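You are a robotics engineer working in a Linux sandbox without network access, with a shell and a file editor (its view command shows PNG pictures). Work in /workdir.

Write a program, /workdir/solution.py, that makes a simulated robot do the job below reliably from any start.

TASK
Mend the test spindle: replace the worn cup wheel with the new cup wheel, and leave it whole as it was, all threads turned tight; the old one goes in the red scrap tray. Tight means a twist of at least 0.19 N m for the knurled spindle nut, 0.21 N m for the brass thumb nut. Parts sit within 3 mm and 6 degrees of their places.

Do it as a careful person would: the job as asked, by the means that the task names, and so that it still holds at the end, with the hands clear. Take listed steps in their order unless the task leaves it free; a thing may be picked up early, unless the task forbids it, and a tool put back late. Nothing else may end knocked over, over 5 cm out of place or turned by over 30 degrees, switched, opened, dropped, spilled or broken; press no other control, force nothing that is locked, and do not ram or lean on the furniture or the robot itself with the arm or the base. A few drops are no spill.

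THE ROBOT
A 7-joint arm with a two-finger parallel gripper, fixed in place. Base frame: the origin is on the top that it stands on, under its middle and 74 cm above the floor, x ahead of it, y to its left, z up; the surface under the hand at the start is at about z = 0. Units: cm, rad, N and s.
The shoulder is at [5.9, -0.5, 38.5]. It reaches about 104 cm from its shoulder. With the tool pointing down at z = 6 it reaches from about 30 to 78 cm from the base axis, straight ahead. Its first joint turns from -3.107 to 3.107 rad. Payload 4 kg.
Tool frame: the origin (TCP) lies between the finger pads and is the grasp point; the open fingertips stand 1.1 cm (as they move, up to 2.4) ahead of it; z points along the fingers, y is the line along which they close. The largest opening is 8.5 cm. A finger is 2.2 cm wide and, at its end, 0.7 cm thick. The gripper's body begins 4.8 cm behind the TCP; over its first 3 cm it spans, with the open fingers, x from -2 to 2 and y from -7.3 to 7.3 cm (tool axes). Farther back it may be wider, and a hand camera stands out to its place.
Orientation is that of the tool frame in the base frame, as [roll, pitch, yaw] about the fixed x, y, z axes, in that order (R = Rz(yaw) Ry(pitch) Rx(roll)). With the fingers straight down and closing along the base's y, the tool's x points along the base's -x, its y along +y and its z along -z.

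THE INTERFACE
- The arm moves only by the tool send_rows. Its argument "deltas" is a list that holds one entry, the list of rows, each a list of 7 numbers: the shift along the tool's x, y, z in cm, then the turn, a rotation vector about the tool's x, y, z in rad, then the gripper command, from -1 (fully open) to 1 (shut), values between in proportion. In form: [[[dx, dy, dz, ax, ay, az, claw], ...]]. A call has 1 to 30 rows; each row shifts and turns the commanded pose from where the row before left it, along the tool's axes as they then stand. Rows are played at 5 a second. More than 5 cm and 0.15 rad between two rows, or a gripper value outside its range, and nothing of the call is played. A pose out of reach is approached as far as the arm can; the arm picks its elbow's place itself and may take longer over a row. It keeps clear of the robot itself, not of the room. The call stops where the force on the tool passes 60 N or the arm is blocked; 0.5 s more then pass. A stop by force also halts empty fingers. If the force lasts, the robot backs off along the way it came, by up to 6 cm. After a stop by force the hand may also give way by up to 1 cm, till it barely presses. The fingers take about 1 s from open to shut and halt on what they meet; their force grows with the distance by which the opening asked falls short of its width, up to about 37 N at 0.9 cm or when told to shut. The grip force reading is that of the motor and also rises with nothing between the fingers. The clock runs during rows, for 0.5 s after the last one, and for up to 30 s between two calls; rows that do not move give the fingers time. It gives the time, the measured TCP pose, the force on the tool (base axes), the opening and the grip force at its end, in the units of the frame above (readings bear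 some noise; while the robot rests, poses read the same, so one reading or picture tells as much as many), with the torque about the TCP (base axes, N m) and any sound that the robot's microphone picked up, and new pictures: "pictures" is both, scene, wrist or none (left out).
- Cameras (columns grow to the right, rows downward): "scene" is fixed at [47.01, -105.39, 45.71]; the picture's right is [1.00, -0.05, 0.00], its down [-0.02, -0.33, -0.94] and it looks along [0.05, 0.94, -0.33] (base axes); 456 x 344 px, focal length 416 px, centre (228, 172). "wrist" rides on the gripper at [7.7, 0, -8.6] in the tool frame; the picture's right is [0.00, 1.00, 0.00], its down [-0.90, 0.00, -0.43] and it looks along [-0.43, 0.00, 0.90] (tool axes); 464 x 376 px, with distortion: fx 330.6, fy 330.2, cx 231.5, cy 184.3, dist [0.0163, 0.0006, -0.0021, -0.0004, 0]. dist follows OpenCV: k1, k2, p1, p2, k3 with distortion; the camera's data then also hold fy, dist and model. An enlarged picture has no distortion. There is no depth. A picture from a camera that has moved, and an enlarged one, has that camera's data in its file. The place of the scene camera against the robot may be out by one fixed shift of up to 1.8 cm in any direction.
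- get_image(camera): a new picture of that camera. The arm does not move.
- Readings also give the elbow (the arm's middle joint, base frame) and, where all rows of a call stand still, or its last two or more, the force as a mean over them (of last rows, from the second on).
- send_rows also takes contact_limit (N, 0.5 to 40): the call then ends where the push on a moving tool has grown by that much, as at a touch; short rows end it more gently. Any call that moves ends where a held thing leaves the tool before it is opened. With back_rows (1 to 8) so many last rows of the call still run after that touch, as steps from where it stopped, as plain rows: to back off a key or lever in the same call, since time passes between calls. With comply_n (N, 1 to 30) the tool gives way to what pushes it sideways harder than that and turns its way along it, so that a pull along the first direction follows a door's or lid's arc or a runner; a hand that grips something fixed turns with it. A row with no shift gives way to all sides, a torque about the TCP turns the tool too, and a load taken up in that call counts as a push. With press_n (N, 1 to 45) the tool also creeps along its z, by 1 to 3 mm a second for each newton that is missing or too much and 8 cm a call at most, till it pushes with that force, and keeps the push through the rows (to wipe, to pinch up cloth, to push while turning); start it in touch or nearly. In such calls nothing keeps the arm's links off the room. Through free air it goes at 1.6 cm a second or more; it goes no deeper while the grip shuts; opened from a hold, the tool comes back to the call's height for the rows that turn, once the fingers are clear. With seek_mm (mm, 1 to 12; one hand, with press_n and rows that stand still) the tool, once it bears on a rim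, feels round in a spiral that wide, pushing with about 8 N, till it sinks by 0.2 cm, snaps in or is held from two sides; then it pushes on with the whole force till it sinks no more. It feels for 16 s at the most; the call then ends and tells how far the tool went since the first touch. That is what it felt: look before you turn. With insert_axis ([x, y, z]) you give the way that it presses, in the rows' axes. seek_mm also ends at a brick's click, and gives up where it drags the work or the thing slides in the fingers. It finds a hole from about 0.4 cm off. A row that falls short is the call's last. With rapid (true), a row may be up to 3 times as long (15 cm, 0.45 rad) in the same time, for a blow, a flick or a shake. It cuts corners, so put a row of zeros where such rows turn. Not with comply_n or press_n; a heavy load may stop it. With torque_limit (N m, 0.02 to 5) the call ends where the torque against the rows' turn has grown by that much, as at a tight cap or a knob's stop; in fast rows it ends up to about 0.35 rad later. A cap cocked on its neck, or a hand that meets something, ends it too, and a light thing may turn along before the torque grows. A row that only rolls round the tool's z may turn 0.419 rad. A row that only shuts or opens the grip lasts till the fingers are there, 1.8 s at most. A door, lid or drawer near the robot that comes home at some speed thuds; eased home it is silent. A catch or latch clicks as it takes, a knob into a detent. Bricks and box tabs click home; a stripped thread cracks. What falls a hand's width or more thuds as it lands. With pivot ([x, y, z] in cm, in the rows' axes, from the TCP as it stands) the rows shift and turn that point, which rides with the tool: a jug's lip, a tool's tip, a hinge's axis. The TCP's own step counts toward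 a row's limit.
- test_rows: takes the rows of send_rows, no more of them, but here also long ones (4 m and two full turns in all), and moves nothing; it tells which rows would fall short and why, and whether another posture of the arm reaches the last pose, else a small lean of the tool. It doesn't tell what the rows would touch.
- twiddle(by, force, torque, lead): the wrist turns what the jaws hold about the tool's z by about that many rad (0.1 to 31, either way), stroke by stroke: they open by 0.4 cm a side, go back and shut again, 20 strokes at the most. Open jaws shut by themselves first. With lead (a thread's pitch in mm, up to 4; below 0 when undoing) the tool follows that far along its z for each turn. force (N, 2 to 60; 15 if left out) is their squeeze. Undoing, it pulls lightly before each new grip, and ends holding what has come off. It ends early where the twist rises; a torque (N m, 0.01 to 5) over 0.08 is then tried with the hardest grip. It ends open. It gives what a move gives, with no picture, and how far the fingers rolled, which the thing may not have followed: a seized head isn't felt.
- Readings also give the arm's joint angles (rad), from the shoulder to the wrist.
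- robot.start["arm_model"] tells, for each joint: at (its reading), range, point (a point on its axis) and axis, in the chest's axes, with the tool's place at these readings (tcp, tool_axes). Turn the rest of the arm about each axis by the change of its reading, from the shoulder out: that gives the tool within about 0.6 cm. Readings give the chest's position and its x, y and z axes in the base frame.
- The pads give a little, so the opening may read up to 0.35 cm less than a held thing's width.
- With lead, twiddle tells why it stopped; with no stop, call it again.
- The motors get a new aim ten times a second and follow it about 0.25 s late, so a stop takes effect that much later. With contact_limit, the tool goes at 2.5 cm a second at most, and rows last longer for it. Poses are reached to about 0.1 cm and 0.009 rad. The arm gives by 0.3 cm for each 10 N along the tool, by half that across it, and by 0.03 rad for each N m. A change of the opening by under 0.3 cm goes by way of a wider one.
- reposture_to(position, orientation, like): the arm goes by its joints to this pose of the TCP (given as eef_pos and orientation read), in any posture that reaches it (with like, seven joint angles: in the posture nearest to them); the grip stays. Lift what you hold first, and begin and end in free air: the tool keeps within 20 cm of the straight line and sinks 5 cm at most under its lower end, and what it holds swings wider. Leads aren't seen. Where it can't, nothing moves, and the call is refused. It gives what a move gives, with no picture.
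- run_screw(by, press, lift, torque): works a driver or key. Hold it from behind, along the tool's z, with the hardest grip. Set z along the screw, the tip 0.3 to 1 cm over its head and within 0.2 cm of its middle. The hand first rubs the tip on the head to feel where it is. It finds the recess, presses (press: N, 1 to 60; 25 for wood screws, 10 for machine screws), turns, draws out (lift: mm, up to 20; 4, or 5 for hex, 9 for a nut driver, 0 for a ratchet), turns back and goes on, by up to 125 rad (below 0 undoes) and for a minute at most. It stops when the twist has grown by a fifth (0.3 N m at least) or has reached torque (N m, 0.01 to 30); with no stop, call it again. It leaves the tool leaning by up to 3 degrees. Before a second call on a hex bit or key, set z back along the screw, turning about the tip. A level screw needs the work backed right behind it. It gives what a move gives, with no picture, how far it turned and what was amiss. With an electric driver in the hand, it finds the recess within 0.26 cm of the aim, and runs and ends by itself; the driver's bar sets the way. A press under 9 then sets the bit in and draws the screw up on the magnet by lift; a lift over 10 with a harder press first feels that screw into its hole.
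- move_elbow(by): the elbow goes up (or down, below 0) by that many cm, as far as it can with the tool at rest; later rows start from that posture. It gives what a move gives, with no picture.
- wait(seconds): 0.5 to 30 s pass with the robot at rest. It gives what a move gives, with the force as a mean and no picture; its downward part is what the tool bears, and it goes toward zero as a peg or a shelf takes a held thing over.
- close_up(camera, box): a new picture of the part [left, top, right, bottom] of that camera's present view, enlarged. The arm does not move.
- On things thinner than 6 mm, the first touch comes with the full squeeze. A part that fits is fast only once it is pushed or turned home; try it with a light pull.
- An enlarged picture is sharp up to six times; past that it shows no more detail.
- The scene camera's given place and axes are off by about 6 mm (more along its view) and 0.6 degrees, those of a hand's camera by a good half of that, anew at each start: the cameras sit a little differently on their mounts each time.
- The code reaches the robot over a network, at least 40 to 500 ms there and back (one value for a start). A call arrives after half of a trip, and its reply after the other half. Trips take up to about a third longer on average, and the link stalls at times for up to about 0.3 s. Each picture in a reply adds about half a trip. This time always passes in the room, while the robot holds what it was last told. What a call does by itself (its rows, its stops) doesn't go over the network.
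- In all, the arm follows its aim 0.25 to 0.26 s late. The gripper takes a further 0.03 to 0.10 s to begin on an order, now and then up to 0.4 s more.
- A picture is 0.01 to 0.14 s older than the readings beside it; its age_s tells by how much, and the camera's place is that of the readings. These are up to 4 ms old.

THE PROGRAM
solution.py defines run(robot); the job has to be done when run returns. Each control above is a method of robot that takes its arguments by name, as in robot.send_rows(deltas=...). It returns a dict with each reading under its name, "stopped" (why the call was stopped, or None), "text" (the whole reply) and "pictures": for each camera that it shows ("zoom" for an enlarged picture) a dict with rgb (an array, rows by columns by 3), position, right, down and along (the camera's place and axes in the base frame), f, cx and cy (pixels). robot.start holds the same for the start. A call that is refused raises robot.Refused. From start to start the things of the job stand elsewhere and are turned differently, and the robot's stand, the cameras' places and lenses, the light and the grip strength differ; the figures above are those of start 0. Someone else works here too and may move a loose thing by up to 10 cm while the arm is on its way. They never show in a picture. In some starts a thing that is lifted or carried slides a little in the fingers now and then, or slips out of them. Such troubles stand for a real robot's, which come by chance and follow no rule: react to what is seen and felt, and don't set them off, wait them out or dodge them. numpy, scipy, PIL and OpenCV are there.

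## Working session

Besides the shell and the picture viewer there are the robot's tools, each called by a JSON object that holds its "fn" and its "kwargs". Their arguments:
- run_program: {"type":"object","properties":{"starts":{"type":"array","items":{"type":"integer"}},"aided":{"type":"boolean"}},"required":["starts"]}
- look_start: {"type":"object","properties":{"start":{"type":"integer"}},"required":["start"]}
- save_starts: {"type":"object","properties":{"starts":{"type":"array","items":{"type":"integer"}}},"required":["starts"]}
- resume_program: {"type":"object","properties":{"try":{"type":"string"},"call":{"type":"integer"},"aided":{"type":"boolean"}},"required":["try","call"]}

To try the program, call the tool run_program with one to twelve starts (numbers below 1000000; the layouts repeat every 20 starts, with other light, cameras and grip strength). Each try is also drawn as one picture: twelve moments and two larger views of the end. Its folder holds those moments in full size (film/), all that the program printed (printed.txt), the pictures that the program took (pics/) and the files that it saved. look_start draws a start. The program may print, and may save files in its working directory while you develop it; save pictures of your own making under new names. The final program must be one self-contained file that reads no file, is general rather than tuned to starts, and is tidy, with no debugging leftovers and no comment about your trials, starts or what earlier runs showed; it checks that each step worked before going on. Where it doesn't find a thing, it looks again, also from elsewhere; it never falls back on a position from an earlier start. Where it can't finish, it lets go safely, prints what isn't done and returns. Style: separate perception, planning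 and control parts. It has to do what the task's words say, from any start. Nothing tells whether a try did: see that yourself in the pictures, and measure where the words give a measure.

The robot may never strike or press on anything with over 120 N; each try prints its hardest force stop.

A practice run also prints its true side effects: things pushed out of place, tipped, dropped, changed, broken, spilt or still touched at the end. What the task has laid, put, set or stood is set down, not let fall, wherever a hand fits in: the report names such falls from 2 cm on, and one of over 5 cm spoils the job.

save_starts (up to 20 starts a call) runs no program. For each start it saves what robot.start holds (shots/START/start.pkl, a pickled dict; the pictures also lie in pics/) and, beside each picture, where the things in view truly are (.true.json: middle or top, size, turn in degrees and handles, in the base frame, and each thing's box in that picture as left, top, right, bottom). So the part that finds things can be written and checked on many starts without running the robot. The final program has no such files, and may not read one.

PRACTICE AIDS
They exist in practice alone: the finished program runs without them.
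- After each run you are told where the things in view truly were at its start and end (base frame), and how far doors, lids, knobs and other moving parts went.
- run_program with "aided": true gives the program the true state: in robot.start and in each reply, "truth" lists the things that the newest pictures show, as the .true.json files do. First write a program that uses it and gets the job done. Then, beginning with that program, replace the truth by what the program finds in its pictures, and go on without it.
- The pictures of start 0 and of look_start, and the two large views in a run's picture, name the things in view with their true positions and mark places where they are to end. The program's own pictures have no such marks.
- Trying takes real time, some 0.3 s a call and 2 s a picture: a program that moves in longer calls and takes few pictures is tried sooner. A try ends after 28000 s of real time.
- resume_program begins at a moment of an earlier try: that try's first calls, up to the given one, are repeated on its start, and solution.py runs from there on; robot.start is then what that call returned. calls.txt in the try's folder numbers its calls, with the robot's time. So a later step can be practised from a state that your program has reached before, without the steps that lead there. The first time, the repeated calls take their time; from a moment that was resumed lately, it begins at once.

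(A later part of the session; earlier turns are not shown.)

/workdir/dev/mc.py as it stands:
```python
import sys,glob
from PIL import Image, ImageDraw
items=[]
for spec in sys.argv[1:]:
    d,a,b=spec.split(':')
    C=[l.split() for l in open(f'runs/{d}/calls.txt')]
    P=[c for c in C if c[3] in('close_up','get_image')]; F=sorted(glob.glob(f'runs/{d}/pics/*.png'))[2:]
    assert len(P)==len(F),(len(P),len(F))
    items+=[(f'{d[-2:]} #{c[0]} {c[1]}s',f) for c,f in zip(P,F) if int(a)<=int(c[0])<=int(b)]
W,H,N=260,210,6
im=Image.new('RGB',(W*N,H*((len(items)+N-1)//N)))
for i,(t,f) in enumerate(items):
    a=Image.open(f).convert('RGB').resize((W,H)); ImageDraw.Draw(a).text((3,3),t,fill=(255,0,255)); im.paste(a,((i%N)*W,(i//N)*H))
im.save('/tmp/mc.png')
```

{"fn": "run_program", "kwargs": {"starts": [83,84,85,86,87,88,89,90,95,96,99,101]}}

```text
start 83: the program ran to its end; ended at 1216 s after 493 calls; force stops 0; side effects: none; picture: runs/048_start83/film.png
truly, at the start (base frame, cm): new cup wheel middle [78.1, -17.9, 2.0], turned 69.0 degrees; wheel flange middle [48.0, -23.1, 8.5], turned 180.0 degrees; wheel hood middle [48.0, -24.6, 10.5], turned -180.0 degrees; knurled spindle nut middle [48.0, -23.1, 10.9], turned 180.0 degrees; brass thumb nut middle [39.8, -23.1, 13.9], turned 180.0 degrees; worn cup wheel middle [48.0, -23.1, 8.0], turned 180.0 degrees; scrap top [12.0, -24.6, 0.4], turned 180.0 degrees
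truly, at the end (base frame, cm): new cup wheel middle [48.1, -23.1, 8.0], turned -6.0 degrees; wheel hood middle [48.0, -24.6, 10.5], turned 180.0 degrees; knurled spindle nut middle [48.0, -23.1, 10.9], turned 118.0 degrees; brass thumb nut middle [39.8, -23.1, 13.9], turned 103.0 degrees; worn cup wheel middle [11.9, -25.2, 2.4], turned 45.0 degrees; scrap top [12.0, -24.6, 0.4], turned 180.0 degrees; spindle leaflet middle [37.1, -56.1, 13.3], turned 176.0 degrees
Done: the new cup wheel is fitted, both nuts are tight, and the worn wheel lies in the scrap tray.

start 84: the program ran to its end; ended at 1063 s after 487 calls; force stops 0; side effects: none; picture: runs/048_start84/film.png
truly, at the start (base frame, cm): new cup wheel middle [72.8, 22.0, 2.0], turned -125.0 degrees; wheel hood middle [48.0, 25.4, 10.5], turned 180.0 degrees; knurled spindle nut middle [48.0, 26.9, 10.9], turned 180.0 degrees; brass thumb nut middle [39.8, 26.9, 13.9], turned 180.0 degrees; worn cup wheel middle [48.0, 26.9, 8.0], turned 180.0 degrees; scrap top [12.0, 25.4, 0.4], turned 180.0 degrees; spindle leaflet middle [53.0, -1.9, 13.3], turned -178.0 degrees
truly, at the end (base frame, cm): new cup wheel middle [48.1, 26.9, 8.0], turned -170.0 degrees; wheel hood middle [48.0, 25.4, 10.5], turned 180.0 degrees; knurled spindle nut middle [48.0, 26.9, 10.9], turned -69.0 degrees; brass thumb nut middle [39.8, 26.9, 13.9], turned 88.0 degrees; worn cup wheel middle [14.3, 27.9, 2.4], turned -45.0 degrees; scrap top [12.0, 25.4, 0.4], turned 180.0 degrees; spindle leaflet middle [53.0, -1.9, 13.3], turned -178.0 degrees
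Done: the new cup wheel is fitted, both nuts are tight, and the worn wheel lies in the scrap tray.

start 85: the program ran to its end; ended at 1077 s after 464 calls; force stops 0; side effects: none; picture: runs/048_start85/film.png
truly, at the start (base frame, cm): new cup wheel middle [73.4, -34.2, 2.0], turned 53.0 degrees; wheel hood middle [53.0, -24.6, 10.5], turned 180.0 degrees; knurled spindle nut middle [53.0, -23.1, 10.9], turned 180.0 degrees; brass thumb nut middle [44.8, -23.1, 13.9], turned 180.0 degrees; worn cup wheel middle [53.0, -23.1, 8.0], turned 180.0 degrees; scrap top [17.0, -24.6, 0.4], turned 180.0 degrees
truly, at the end (base frame, cm): new cup wheel middle [52.9, -23.1, 8.0], turned 9.0 degrees; wheel hood middle [53.0, -24.6, 10.5], turned 180.0 degrees; knurled spindle nut middle [53.0, -23.1, 10.9], turned 113.0 degrees; brass thumb nut middle [44.8, -23.1, 13.9], turned 34.0 degrees; worn cup wheel middle [17.0, -24.8, 2.4], turned 44.0 degrees; scrap top [17.0, -24.6, 0.4], turned 180.0 degrees
Done: the new cup wheel is fitted, both nuts are tight, and the worn wheel lies in the scrap tray.

start 86: the program ran to its end; ended at 1205 s after 521 calls; force stops 0; side effects: none; picture: runs/048_start86/film.png
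truly, at the start (base frame, cm): new cup wheel middle [79.2, -21.7, 2.0], turned 45.0 degrees; wheel flange middle [48.0, -23.1, 8.5], turned 180.0 degrees; wheel hood middle [48.0, -24.6, 10.5], turned -180.0 degrees; knurled spindle nut middle [48.0, -23.1, 10.9], turned 180.0 degrees; brass thumb nut middle [39.8, -23.1, 13.9], turned 180.0 degrees; worn cup wheel middle [48.0, -23.1, 8.0], turned 180.0 degrees; scrap top [12.0, -24.6, 0.4], turned 180.0 degrees
truly, at the end (base frame, cm): new cup wheel middle [48.1, -23.1, 8.0], turned 164.0 degrees; wheel flange middle [48.1, -23.1, 8.5], turned 152.0 degrees; wheel hood middle [48.0, -24.6, 10.5], turned 180.0 degrees; knurled spindle nut middle [48.0, -23.1, 10.9], turned 60.0 degrees; brass thumb nut middle [39.8, -23.1, 13.9], turned 151.0 degrees; worn cup wheel middle [12.0, -24.7, 2.4], turned 45.0 degrees
Trying again: the brass thumb nut slipped out of the fingers.
Trying again: the brass thumb nut slipped out of the fingers.
Done: the new cup wheel is fitted, both nuts are tight, and the worn wheel lies in the scrap tray.

start 87: the program ran to its end; ended at 1264 s after 487 calls; force stops 0; side effects: none; picture: runs/048_start87/film.png
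truly, at the start (base frame, cm): new cup wheel middle [72.0, 24.8, 2.0], turned -37.0 degrees; wheel flange middle [48.0, 26.9, 8.5], turned 180.0 degrees; wheel hood middle [48.0, 25.4, 10.5], turned -180.0 degrees; knurled spindle nut middle [48.0, 26.9, 10.9], turned 180.0 degrees; brass thumb nut middle [39.8, 26.9, 13.9], turned 180.0 degrees; worn cup wheel middle [48.0, 26.9, 8.0], turned 180.0 degrees; scrap top [12.0, 25.4, 0.4], turned 180.0 degrees; spindle leaflet middle [39.8, -0.7, 13.3], turned -168.0 degrees
truly, at the end (base frame, cm): new cup wheel middle [48.0, 26.9, 8.0], turned 11.0 degrees; wheel flange middle [48.0, 27.0, 8.5], turned 148.0 degrees; wheel hood middle [48.0, 25.4, 10.5], turned -180.0 degrees; knurled spindle nut middle [48.0, 26.9, 10.9], turned -81.0 degrees; brass thumb nut middle [39.8, 26.9, 13.9], turned 101.0 degrees; worn cup wheel middle [14.5, 27.9, 2.4], turned -45.0 degrees; scrap top [12.0, 25.4, 0.4], turned 180.0 degrees; spindle leaflet middle [39.8, -0.7, 13.3], turned -168.0 degrees
Trying again: the wheel hood is not where it was seen.
Done: the new cup wheel is fitted, both nuts are tight, and the worn wheel lies in the scrap tray.

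start 88: the program ran to its end; ended at 1073 s after 463 calls; force stops 0; side effects: none; picture: runs/048_start88/film.png
truly, at the start (base frame, cm): new cup wheel middle [20.6, 28.9, 2.0], turned 58.0 degrees; wheel flange middle [39.0, -6.3, 8.5], turned -45.0 degrees; wheel hood middle [40.0, -5.2, 10.5], turned -45.0 degrees; brass thumb nut middle [44.8, -12.1, 13.9], turned -45.0 degrees; worn cup wheel middle [39.0, -6.3, 8.0], turned -45.0 degrees; scrap top [65.5, -30.7, 0.4], turned -45.0 degrees; welded test plate middle [42.5, -39.5, 0.7], turned -41.0 degrees
truly, at the end (base frame, cm): new cup wheel middle [39.0, -6.3, 8.0], turned 28.0 degrees; wheel hood middle [40.0, -5.3, 10.5], turned -45.0 degrees; brass thumb nut middle [44.8, -12.1, 13.9], turned 163.0 degrees; worn cup wheel middle [65.5, -30.8, 2.4], turned 0.0 degrees
Done: the new cup wheel is fitted, both nuts are tight, and the worn wheel lies in the scrap tray.

start 89: the program ran to its end; ended at 1129 s after 463 calls; force stops 0; side effects: none; picture: runs/048_start89/film.png
truly, at the start (base frame, cm): new cup wheel middle [71.3, -18.0, 2.0], turned -100.0 degrees; wheel flange middle [48.0, -23.1, 8.5], turned 180.0 degrees; wheel hood middle [48.0, -24.6, 10.5], turned -180.0 degrees; knurled spindle nut middle [48.0, -23.1, 10.9], turned 180.0 degrees; brass thumb nut middle [39.8, -23.1, 13.9], turned 180.0 degrees; worn cup wheel middle [48.0, -23.1, 8.0], turned 180.0 degrees; scrap top [12.0, -24.6, 0.4], turned 180.0 degrees; spindle leaflet middle [47.5, -55.9, 13.3], turned -173.0 degrees; red scrap tray middle [12.0, -24.6, 1.5], turned 180.0 degrees
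truly, at the end (base frame, cm): new cup wheel middle [48.0, -23.2, 8.0], turned -94.0 degrees; wheel flange middle [47.9, -23.1, 8.5], turned -178.0 degrees; wheel hood middle [48.0, -24.6, 10.5], turned -180.0 degrees; knurled spindle nut middle [48.0, -23.1, 10.9], turned 163.0 degrees; brass thumb nut middle [39.8, -23.1, 13.9], turned 33.0 degrees; worn cup wheel middle [11.8, -24.9, 2.4], turned 46.0 degrees; scrap top [12.0, -24.6, 0.4], turned 180.0 degrees; spindle leaflet middle [47.5, -55.9, 13.3], turned -173.0 degrees
Done: the new cup wheel is fitted, both nuts are tight, and the worn wheel lies in the scrap tray.

start 90: the program ran to its end; ended at 1278 s after 479 calls; force stops 0; side effects: none; picture: runs/048_start90/film.png
truly, at the start (base frame, cm): new cup wheel middle [78.1, -25.3, 2.0], turned 6.0 degrees; wheel hood middle [53.0, -24.6, 10.5], turned -180.0 degrees; knurled spindle nut middle [53.0, -23.1, 10.9], turned 180.0 degrees; brass thumb nut middle [44.8, -23.1, 13.9], turned 180.0 degrees; worn cup wheel middle [53.0, -23.1, 8.0], turned 180.0 degrees; scrap top [17.0, -24.6, 0.4], turned 180.0 degrees; welded test plate middle [27.0, -2.1, 0.7], turned -176.0 degrees
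truly, at the end (base frame, cm): new cup wheel middle [53.1, -23.1, 8.0], turned 65.0 degrees; wheel hood middle [53.1, -24.6, 10.5], turned 180.0 degrees; knurled spindle nut middle [53.0, -23.1, 10.9], turned 101.0 degrees; brass thumb nut middle [44.8, -23.1, 13.9], turned 111.0 degrees; worn cup wheel middle [17.1, -24.9, 2.4], turned 44.0 degrees; scrap top [17.0, -24.6, 0.4], turned -180.0 degrees
Done: the new cup wheel is fitted, both nuts are tight, and the worn wheel lies in the scrap tray.

start 95: the program ran to its end; ended at 1058 s after 472 calls; force stops 0; side effects: none; picture: runs/048_start95/film.png
truly, at the start (base frame, cm): new cup wheel middle [74.4, 20.3, 2.0], turned -51.0 degrees; wheel flange middle [48.0, 26.9, 8.5], turned 180.0 degrees; wheel hood middle [48.0, 25.4, 10.5], turned 180.0 degrees; brass thumb nut middle [39.8, 26.9, 13.9], turned 180.0 degrees; worn cup wheel middle [48.0, 26.9, 8.0], turned 180.0 degrees; scrap top [12.0, 25.4, 0.4], turned 180.0 degrees; spindle leaflet middle [39.0, -1.3, 13.3], turned 175.0 degrees
truly, at the end (base frame, cm): new cup wheel middle [48.0, 27.0, 8.0], turned -111.0 degrees; wheel flange middle [48.0, 26.9, 8.5], turned 135.0 degrees; wheel hood middle [48.0, 25.4, 10.5], turned 180.0 degrees; brass thumb nut middle [39.8, 26.9, 13.9], turned 103.0 degrees; worn cup wheel middle [14.5, 27.7, 2.4], turned -46.0 degrees; scrap top [12.0, 25.4, 0.4], turned 180.0 degrees; spindle leaflet middle [39.0, -1.3, 13.3], turned 175.0 degrees
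Done: the new cup wheel is fitted, both nuts are tight, and the worn wheel lies in the scrap tray.

start 96: the program ran to its end; ended at 1208 s after 481 calls; force stops 0; side effects: none; picture: runs/048_start96/film.png
truly, at the start (base frame, cm): new cup wheel middle [71.8, -34.5, 2.0], turned -171.0 degrees; wheel flange middle [48.0, -23.1, 8.5], turned 180.0 degrees; wheel hood middle [48.0, -24.6, 10.5], turned 180.0 degrees; knurled spindle nut middle [48.0, -23.1, 10.9], turned 180.0 degrees; brass thumb nut middle [39.8, -23.1, 13.9], turned 180.0 degrees; worn cup wheel middle [48.0, -23.1, 8.0], turned 180.0 degrees; scrap top [12.0, -24.6, 0.4], turned 180.0 degrees
truly, at the end (base frame, cm): new cup wheel middle [48.0, -23.2, 8.0], turned -51.0 degrees; wheel flange middle [48.0, -23.1, 8.5], turned -122.0 degrees; wheel hood middle [48.0, -24.7, 10.5], turned 180.0 degrees; knurled spindle nut middle [48.0, -23.1, 10.9], turned -67.0 degrees; brass thumb nut middle [39.8, -23.1, 13.9], turned 28.0 degrees; worn cup wheel middle [11.9, -24.9, 2.4], turned 44.0 degrees; spindle leaflet middle [41.9, -48.2, 13.3], turned 170.0 degrees
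Done: the new cup wheel is fitted, both nuts are tight, and the worn wheel lies in the scrap tray.

start 99: the program ran to its end; ended at 1067 s after 492 calls; force stops 0; side effects: none; picture: runs/048_start99/film.png
truly, at the start (base frame, cm): new cup wheel middle [73.5, -25.9, 2.0], turned -94.0 degrees; wheel flange middle [48.0, -23.1, 8.5], turned 180.0 degrees; wheel hood middle [48.0, -24.6, 10.5], turned 180.0 degrees; knurled spindle nut middle [48.0, -23.1, 10.9], turned 180.0 degrees; brass thumb nut middle [39.8, -23.1, 13.9], turned 180.0 degrees; worn cup wheel middle [48.0, -23.1, 8.0], turned 180.0 degrees; scrap top [12.0, -24.6, 0.4], turned 180.0 degrees; red scrap tray middle [12.0, -24.6, 1.5], turned 180.0 degrees
truly, at the end (base frame, cm): new cup wheel middle [48.0, -23.2, 8.0], turned 12.0 degrees; wheel flange middle [48.1, -23.1, 8.5], turned -178.0 degrees; wheel hood middle [47.9, -24.6, 10.5], turned 180.0 degrees; brass thumb nut middle [39.8, -23.1, 13.9], turned 30.0 degrees; worn cup wheel middle [12.1, -24.6, 2.4], turned 46.0 degrees; scrap top [12.0, -24.6, 0.4], turned 180.0 degrees; spindle leaflet middle [56.1, -52.7, 13.3], turned 168.0 degrees
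Done: the new cup wheel is fitted, both nuts are tight, and the worn wheel lies in the scrap tray.

start 101: the program ran to its end; ended at 1109 s after 483 calls; force stops 0; side effects: none; picture: runs/048_start101/film.png
truly, at the start (base frame, cm): new cup wheel middle [73.6, -25.6, 2.0], turned 79.0 degrees; wheel hood middle [48.0, -24.6, 10.5], turned 180.0 degrees; brass thumb nut middle [39.8, -23.1, 13.9], turned 180.0 degrees; worn cup wheel middle [48.0, -23.1, 8.0], turned 180.0 degrees; scrap top [12.0, -24.6, 0.4], turned 180.0 degrees; red scrap tray middle [12.0, -24.6, 1.5], turned 180.0 degrees; spindle leaflet middle [53.5, -49.3, 13.3], turned 176.0 degrees
truly, at the end (base frame, cm): new cup wheel middle [48.0, -23.1, 8.0], turned -176.0 degrees; wheel hood middle [47.9, -24.6, 10.5], turned 180.0 degrees; brass thumb nut middle [39.8, -23.1, 13.9], turned 38.0 degrees; worn cup wheel middle [12.2, -24.7, 2.4], turned 46.0 degrees; scrap top [12.0, -24.6, 0.4], turned 180.0 degrees; spindle leaflet middle [53.5, -49.3, 13.3], turned 176.0 degrees
Done: the new cup wheel is fitted, both nuts are tight, and the worn wheel lies in the scrap tray.
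```

```bash
cd /workdir && cmp solution.py dev/final_v7.py && grep -n -E "beneath|hood_way" solution.py; python - <<'E'
import re,ast
s=open('/workdir/solution.py').read()
print('triple blanks',len(re.findall(r'\n\n\n\n',s)), 'trace calls', len(re.findall(r'(?m)^ *trace\(',s)))
t=ast.parse(s)
names=[n.name for n in ast.walk(t) if isinstance(n,(ast.FunctionDef,ast.ClassDef))]+[a.asname or a.name for n in ast.walk(t) if isinstance(n,(ast.Import,ast.ImportFrom)) for a in n.names]
print('unused',[n for n in names if not n.startswith('__') and len(re.findall(r'\b'+n+r'\b',s))<2])
E
```

```text
1062:        beneath = points[(abs(points[:, :2] - [0, -13.5]) < [7, 6]).all(axis=1), 2].max(initial=0)
1063:        return [frame * Pose([0, y, max(z, beneath + 0.8)]).spun(np.pi) for y, z in corners]
1152:        hood_way = [self.hood_passage()[-1].p] if part is station.brass else []
1153:        for point in [station.tray.pose.p, *hood_way, *self.keep_clear]:
triple blanks 0 trace calls 0
unused ['run']
```

View /workdir/runs/048_start86/film.png

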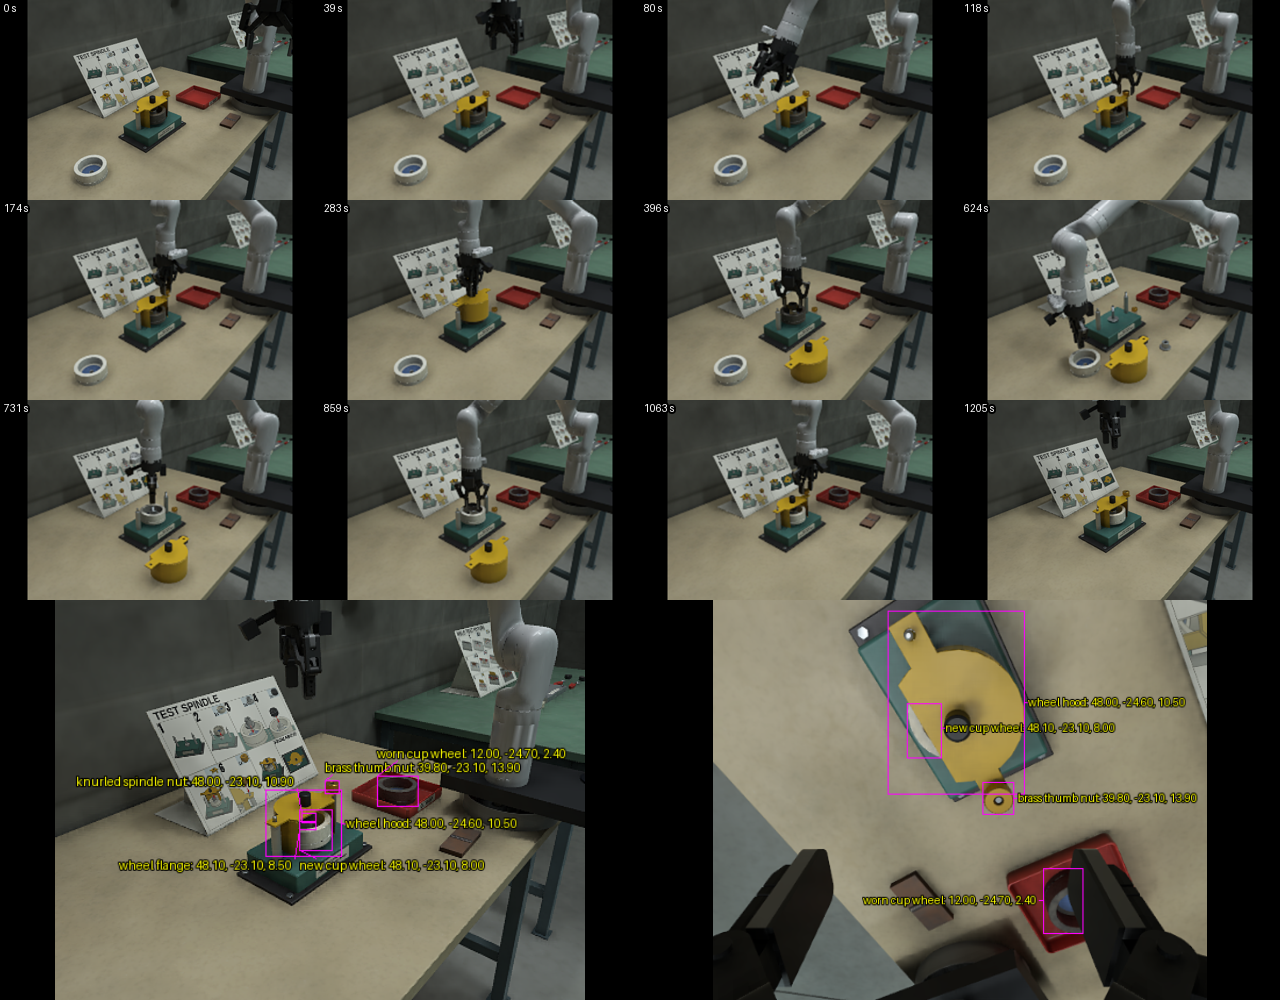

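{"fn": "run_program", "kwargs": {"starts": [91,92,93,94,97,98,100,102]}}

```text
start 91: the program ran to its end; ended at 1459 s after 661 calls; force stops 0; side effects: none; picture: runs/049_start91/film.png
truly, at the start (base frame, cm): new cup wheel middle [81.4, 18.4, 2.0], turned 81.0 degrees; wheel flange middle [53.0, 21.9, 8.5], turned 180.0 degrees; wheel hood middle [53.0, 20.4, 10.5], turned -180.0 degrees; knurled spindle nut middle [53.0, 21.9, 10.9], turned 180.0 degrees; brass thumb nut middle [44.8, 21.9, 13.9], turned 180.0 degrees; worn cup wheel middle [53.0, 21.9, 8.0], turned 180.0 degrees; scrap top [17.0, 20.4, 0.4], turned 180.0 degrees; welded test plate middle [27.0, 42.9, 0.7], turned -176.0 degrees; red scrap tray middle [17.0, 20.4, 1.5], turned 180.0 degrees
truly, at the end (base frame, cm): new cup wheel middle [53.0, 21.9, 8.0], turned 171.0 degrees; wheel flange middle [53.0, 22.0, 8.5], turned 151.0 degrees; wheel hood middle [53.0, 20.4, 10.5], turned 180.0 degrees; knurled spindle nut middle [53.0, 21.9, 10.9], turned 114.0 degrees; brass thumb nut middle [44.8, 21.9, 13.9], turned 6.0 degrees; worn cup wheel middle [19.3, 20.3, 2.4], turned -27.0 degrees; scrap top [17.0, 20.4, 0.4], turned -180.0 degrees; spindle leaflet middle [48.9, -10.7, 13.3], turned -179.0 degrees
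Trying again: the knurled spindle nut slipped out of the fingers.
Trying again: the brass thumb nut slipped out of the fingers.
Trying again: the brass thumb nut is not on its seat.
Done: the new cup wheel is fitted, both nuts are tight, and the worn wheel lies in the scrap tray.

start 92: the program ran to its end; ended at 1015 s after 478 calls; force stops 0; side effects: none; picture: runs/049_start92/film.png
truly, at the start (base frame, cm): new cup wheel middle [19.8, 24.9, 2.0], turned 101.0 degrees; wheel hood middle [42.0, 24.6, 10.5], turned 0.0 degrees; brass thumb nut middle [50.2, 23.1, 13.9], turned 0.0 degrees; worn cup wheel middle [42.0, 23.1, 8.0], turned 0.0 degrees; scrap top [78.0, 24.6, 0.4], turned 0.0 degrees; welded test plate middle [68.0, 2.1, 0.7], turned 4.0 degrees
truly, at the end (base frame, cm): new cup wheel middle [42.0, 23.1, 8.0], turned -49.0 degrees; wheel hood middle [42.1, 24.7, 10.5], turned 0.0 degrees; brass thumb nut middle [50.2, 23.1, 13.9], turned -91.0 degrees; worn cup wheel middle [78.0, 24.4, 2.4], turned -58.0 degrees; spindle leaflet middle [36.3, 56.8, 13.3], turned 3.0 degrees
Done: the new cup wheel is fitted, both nuts are tight, and the worn wheel lies in the scrap tray.

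start 93: the program ran to its end; ended at 1165 s after 525 calls; force stops 0; side effects: none; picture: runs/049_start93/film.png
truly, at the start (base frame, cm): new cup wheel middle [86.4, -18.1, 2.0], turned -45.0 degrees; wheel hood middle [48.0, -24.6, 10.5], turned 180.0 degrees; knurled spindle nut middle [48.0, -23.1, 10.9], turned 180.0 degrees; brass thumb nut middle [39.8, -23.1, 13.9], turned 180.0 degrees; worn cup wheel middle [48.0, -23.1, 8.0], turned 180.0 degrees; scrap top [12.0, -24.6, 0.4], turned 180.0 degrees; spindle leaflet middle [39.3, -49.2, 13.3], turned -180.0 degrees; red scrap tray middle [12.0, -24.6, 1.5], turned 180.0 degrees
truly, at the end (base frame, cm): new cup wheel middle [48.0, -23.1, 8.0], turned 51.0 degrees; wheel hood middle [48.0, -24.7, 10.5], turned 180.0 degrees; knurled spindle nut middle [48.0, -23.1, 10.9], turned 163.0 degrees; brass thumb nut middle [39.8, -23.1, 13.9], turned 99.0 degrees; worn cup wheel middle [11.9, -24.9, 2.4], turned 44.0 degrees; scrap top [12.0, -24.6, 0.4], turned 180.0 degrees; spindle leaflet middle [39.3, -49.2, 13.3], turned -180.0 degrees
Trying again: the brass thumb nut slipped out of the fingers.
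Trying again: the brass thumb nut is not where it was seen.
Done: the new cup wheel is fitted, both nuts are tight, and the worn wheel lies in the scrap tray.

start 94: the program ran to its end; ended at 1270 s after 530 calls; force stops 0; side effects: none; picture: runs/049_start94/film.png
truly, at the start (base frame, cm): new cup wheel middle [36.4, -5.5, 2.0], turned -43.0 degrees; wheel flange middle [48.7, 10.7, 8.5], turned 45.0 degrees; wheel hood middle [47.6, 11.8, 10.5], turned 45.0 degrees; knurled spindle nut middle [48.7, 10.7, 10.9], turned 45.0 degrees; brass thumb nut middle [54.5, 16.5, 13.9], turned 45.0 degrees; worn cup wheel middle [48.7, 10.7, 8.0], turned 45.0 degrees; scrap top [73.1, 37.2, 0.4], turned 45.0 degrees; spindle leaflet middle [32.7, 27.3, 13.3], turned 37.0 degrees
truly, at the end (base frame, cm): new cup wheel middle [48.8, 10.7, 8.0], turned 1.0 degrees; wheel flange middle [48.6, 10.7, 8.5], turned 104.0 degrees; wheel hood middle [47.6, 11.8, 10.5], turned 45.0 degrees; knurled spindle nut middle [48.7, 10.7, 10.9], turned 16.0 degrees; brass thumb nut middle [54.5, 16.5, 13.9], turned -100.0 degrees; worn cup wheel middle [72.3, 36.4, 2.4], turned 105.0 degrees; spindle leaflet middle [32.7, 27.3, 13.3], turned 37.0 degrees
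Trying again: the knurled spindle nut slipped out of the fingers.
Trying again: the brass thumb nut slipped out of the fingers.
Done: the new cup wheel is fitted, both nuts are tight, and the worn wheel lies in the scrap tray.

start 97: the program ran to its end; ended at 1337 s after 561 calls; force stops 0; side effects: none; picture: runs/049_start97/film.png
truly, at the start (base frame, cm): new cup wheel middle [13.6, 28.1, 2.0], turned 34.0 degrees; wheel flange middle [39.0, -6.3, 8.5], turned -45.0 degrees; wheel hood middle [40.0, -5.2, 10.5], turned -45.0 degrees; knurled spindle nut middle [39.0, -6.3, 10.9], turned -45.0 degrees; brass thumb nut middle [44.8, -12.1, 13.9], turned -45.0 degrees; worn cup wheel middle [39.0, -6.3, 8.0], turned -45.0 degrees; scrap top [65.5, -30.7, 0.4], turned -45.0 degrees; spindle leaflet middle [63.5, 9.9, 13.3], turned -60.0 degrees
truly, at the end (base frame, cm): new cup wheel middle [38.9, -6.3, 8.0], turned -26.0 degrees; wheel flange middle [38.9, -6.4, 8.5], turned -15.0 degrees; wheel hood middle [40.1, -5.2, 10.5], turned -45.0 degrees; knurled spindle nut middle [39.0, -6.3, 10.9], turned -108.0 degrees; brass thumb nut middle [44.8, -12.1, 13.9], turned -7.0 degrees; worn cup wheel middle [65.5, -30.8, 2.4], turned 0.0 degrees; spindle leaflet middle [63.5, 9.9, 13.3], turned -60.0 degrees
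Trying again: the brass thumb nut slipped out of the fingers.
Trying again: the brass thumb nut slipped out of the fingers.
Done: the new cup wheel is fitted, both nuts are tight, and the worn wheel lies in the scrap tray.

start 98: the program ran to its end; ended at 1226 s after 497 calls; force stops 0; side effects: none; picture: runs/049_start98/film.png
truly, at the start (base frame, cm): new cup wheel middle [31.3, 20.4, 2.0], turned 80.0 degrees; wheel hood middle [47.1, -12.3, 10.5], turned -45.0 degrees; knurled spindle nut middle [46.0, -13.4, 10.9], turned -45.0 degrees; brass thumb nut middle [51.8, -19.2, 13.9], turned -45.0 degrees; worn cup wheel middle [46.0, -13.4, 8.0], turned -45.0 degrees; scrap top [72.5, -37.8, 0.4], turned -45.0 degrees; spindle leaflet middle [68.5, 6.3, 13.3], turned -52.0 degrees
truly, at the end (base frame, cm): new cup wheel middle [46.0, -13.3, 8.0], turned -86.0 degrees; wheel hood middle [47.1, -12.3, 10.5], turned -45.0 degrees; knurled spindle nut middle [46.0, -13.4, 10.9], turned -179.0 degrees; brass thumb nut middle [51.8, -19.2, 13.9], turned -128.0 degrees; worn cup wheel middle [71.6, -37.2, 2.4], turned -92.0 degrees; spindle leaflet middle [68.5, 6.3, 13.3], turned -52.0 degrees
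Trying again: the brass thumb nut slipped out of the fingers.
Done: the new cup wheel is fitted, both nuts are tight, and the worn wheel lies in the scrap tray.

start 100: the program ran to its end; ended at 1039 s after 486 calls; force stops 0; side effects: none; picture: runs/049_start100/film.png
truly, at the start (base frame, cm): new cup wheel middle [37.1, 10.9, 2.0], turned -85.0 degrees; wheel flange middle [46.0, -13.4, 8.5], turned -45.0 degrees; wheel hood middle [47.1, -12.3, 10.5], turned -45.0 degrees; knurled spindle nut middle [46.0, -13.4, 10.9], turned -45.0 degrees; brass thumb nut middle [51.8, -19.2, 13.9], turned -45.0 degrees; worn cup wheel middle [46.0, -13.4, 8.0], turned -45.0 degrees; scrap top [72.5, -37.8, 0.4], turned -45.0 degrees; welded test plate middle [49.6, -46.6, 0.7], turned -41.0 degrees
truly, at the end (base frame, cm): new cup wheel middle [46.1, -13.4, 8.0], turned -10.0 degrees; wheel flange middle [46.0, -13.4, 8.5], turned -32.0 degrees; wheel hood middle [47.1, -12.3, 10.5], turned -45.0 degrees; knurled spindle nut middle [46.0, -13.4, 10.9], turned -88.0 degrees; brass thumb nut middle [51.8, -19.2, 13.9], turned -154.0 degrees; worn cup wheel middle [71.7, -36.9, 2.4], turned -105.0 degrees; spindle leaflet middle [60.5, 15.7, 13.3], turned -45.0 degrees
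Done: the new cup wheel is fitted, both nuts are tight, and the worn wheel lies in the scrap tray.

start 102: the program ran to its end; ended at 1047 s after 479 calls; force stops 0; side effects: none; picture: runs/049_start102/film.png
truly, at the start (base frame, cm): new cup wheel middle [75.2, 31.2, 2.0], turned -159.0 degrees; wheel flange middle [48.0, 26.9, 8.5], turned 180.0 degrees; wheel hood middle [48.0, 25.4, 10.5], turned -180.0 degrees; knurled spindle nut middle [48.0, 26.9, 10.9], turned 180.0 degrees; brass thumb nut middle [39.8, 26.9, 13.9], turned 180.0 degrees; worn cup wheel middle [48.0, 26.9, 8.0], turned 180.0 degrees; scrap top [12.0, 25.4, 0.4], turned 180.0 degrees
truly, at the end (base frame, cm): new cup wheel middle [48.1, 26.9, 8.0], turned -69.0 degrees; wheel flange middle [48.0, 26.9, 8.5], turned -169.0 degrees; wheel hood middle [48.0, 25.5, 10.5], turned 180.0 degrees; knurled spindle nut middle [48.0, 26.9, 10.9], turned -51.0 degrees; brass thumb nut middle [39.8, 26.9, 13.9], turned 101.0 degrees; worn cup wheel middle [14.5, 27.9, 2.4], turned -46.0 degrees; scrap top [12.0, 25.4, 0.4], turned 180.0 degrees; spindle leaflet middle [57.2, -3.3, 13.3], turned -163.0 degrees
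Done: the new cup wheel is fitted, both nuts are tight, and the worn wheel lies in the scrap tray.
```

```bash
cd /workdir && for p in 91:71 93:73 94:74 97:77 98:78; do a=${p%:*}; b=${p#*:}; echo "== $a"; python - $a $b <<'E'
import sys,difflib
a,b=sys.argv[1:3]
def calls(d): return [l.split() for l in open(f'runs/{d}/calls.txt')]
A=calls('049_start'+a)
# a search for a lost part is one plain picture followed by three close-ups
P=[(int(c[0]),c[3][0]) for c in A if c[3] in('get_image','close_up')]
print([P[i][0] for i in range(len(P)-3) if ''.join(p[1] for p in P[i:i+4])=='gccc' and P[i+3][0]-P[i][0]<=8 and P[i][0]>40], len(A))
E
done; python dev/mc.py 049_start91:470:661
```

```text
== 91
[186, 434] 661
== 93
[94, 108] 525
== 94
[290, 421] 530
== 97
[97, 128, 151] 561
== 98
[95] 497
```

View /tmp/mc.png

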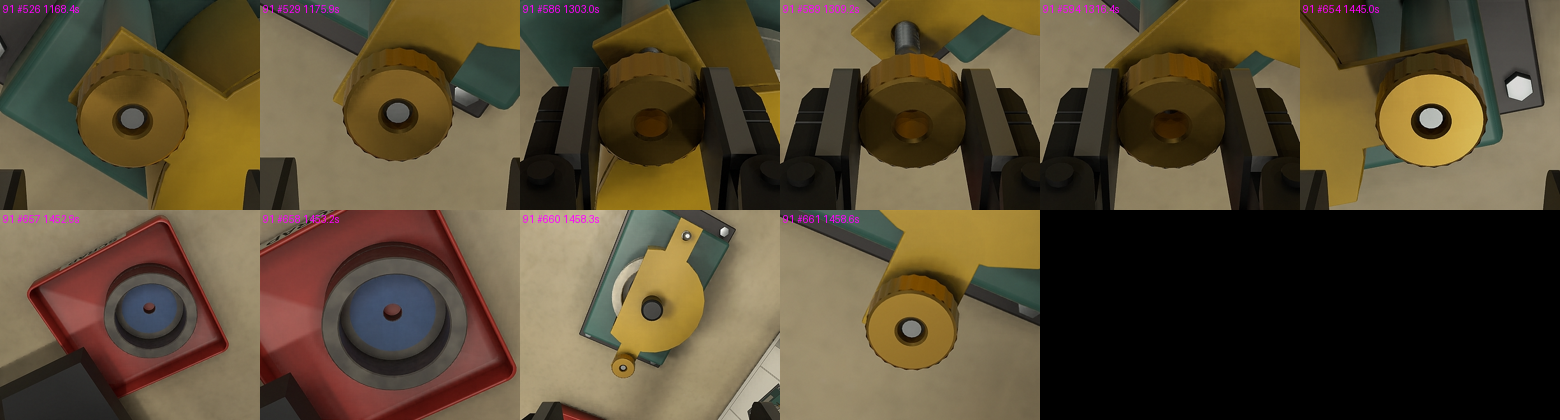

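```bash
cd /workdir && python - <<'E'
import glob
def carry(d):
    C=[l.split() for l in open(d+'/calls.txt')]
    P=[i for i,c in enumerate(C) if c[3] in('get_image','close_up')]
    k=next(j for j in range(1,len(P)) if P[j]-P[j-1]>30)   # first picture after the unscrewing
    return round(float(C[P[k+1]][1])-float(C[P[k]][1]))
for old,new in ((71,91),(72,92),(74,94),(76,96),(79,99),(80,100),(82,102)):
    print(old,carry(f'runs/043_start{old}'),new,carry(glob.glob(f'runs/04[89]_start{new}')[0]))
E
grep -l slipped runs/04[89]*/printed.txt | wc -l; cat runs/04[89]*/printed.txt | sort | uniq -c; cmp solution.py dev/final_v7.py && echo final in place
```

```text
71 20 91 20
72 20 92 20
74 20 94 22
76 20 96 25
79 20 99 22
80 19 100 20
82 20 102 20
6
     20 Done: the new cup wheel is fitted, both nuts are tight, and the worn wheel lies in the scrap tray.
      1 Trying again: the brass thumb nut is not on its seat.
      1 Trying again: the brass thumb nut is not where it was seen.
      8 Trying again: the brass thumb nut slipped out of the fingers.
      2 Trying again: the knurled spindle nut slipped out of the fingers.
      1 Trying again: the wheel hood is not where it was seen.
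final in place
```

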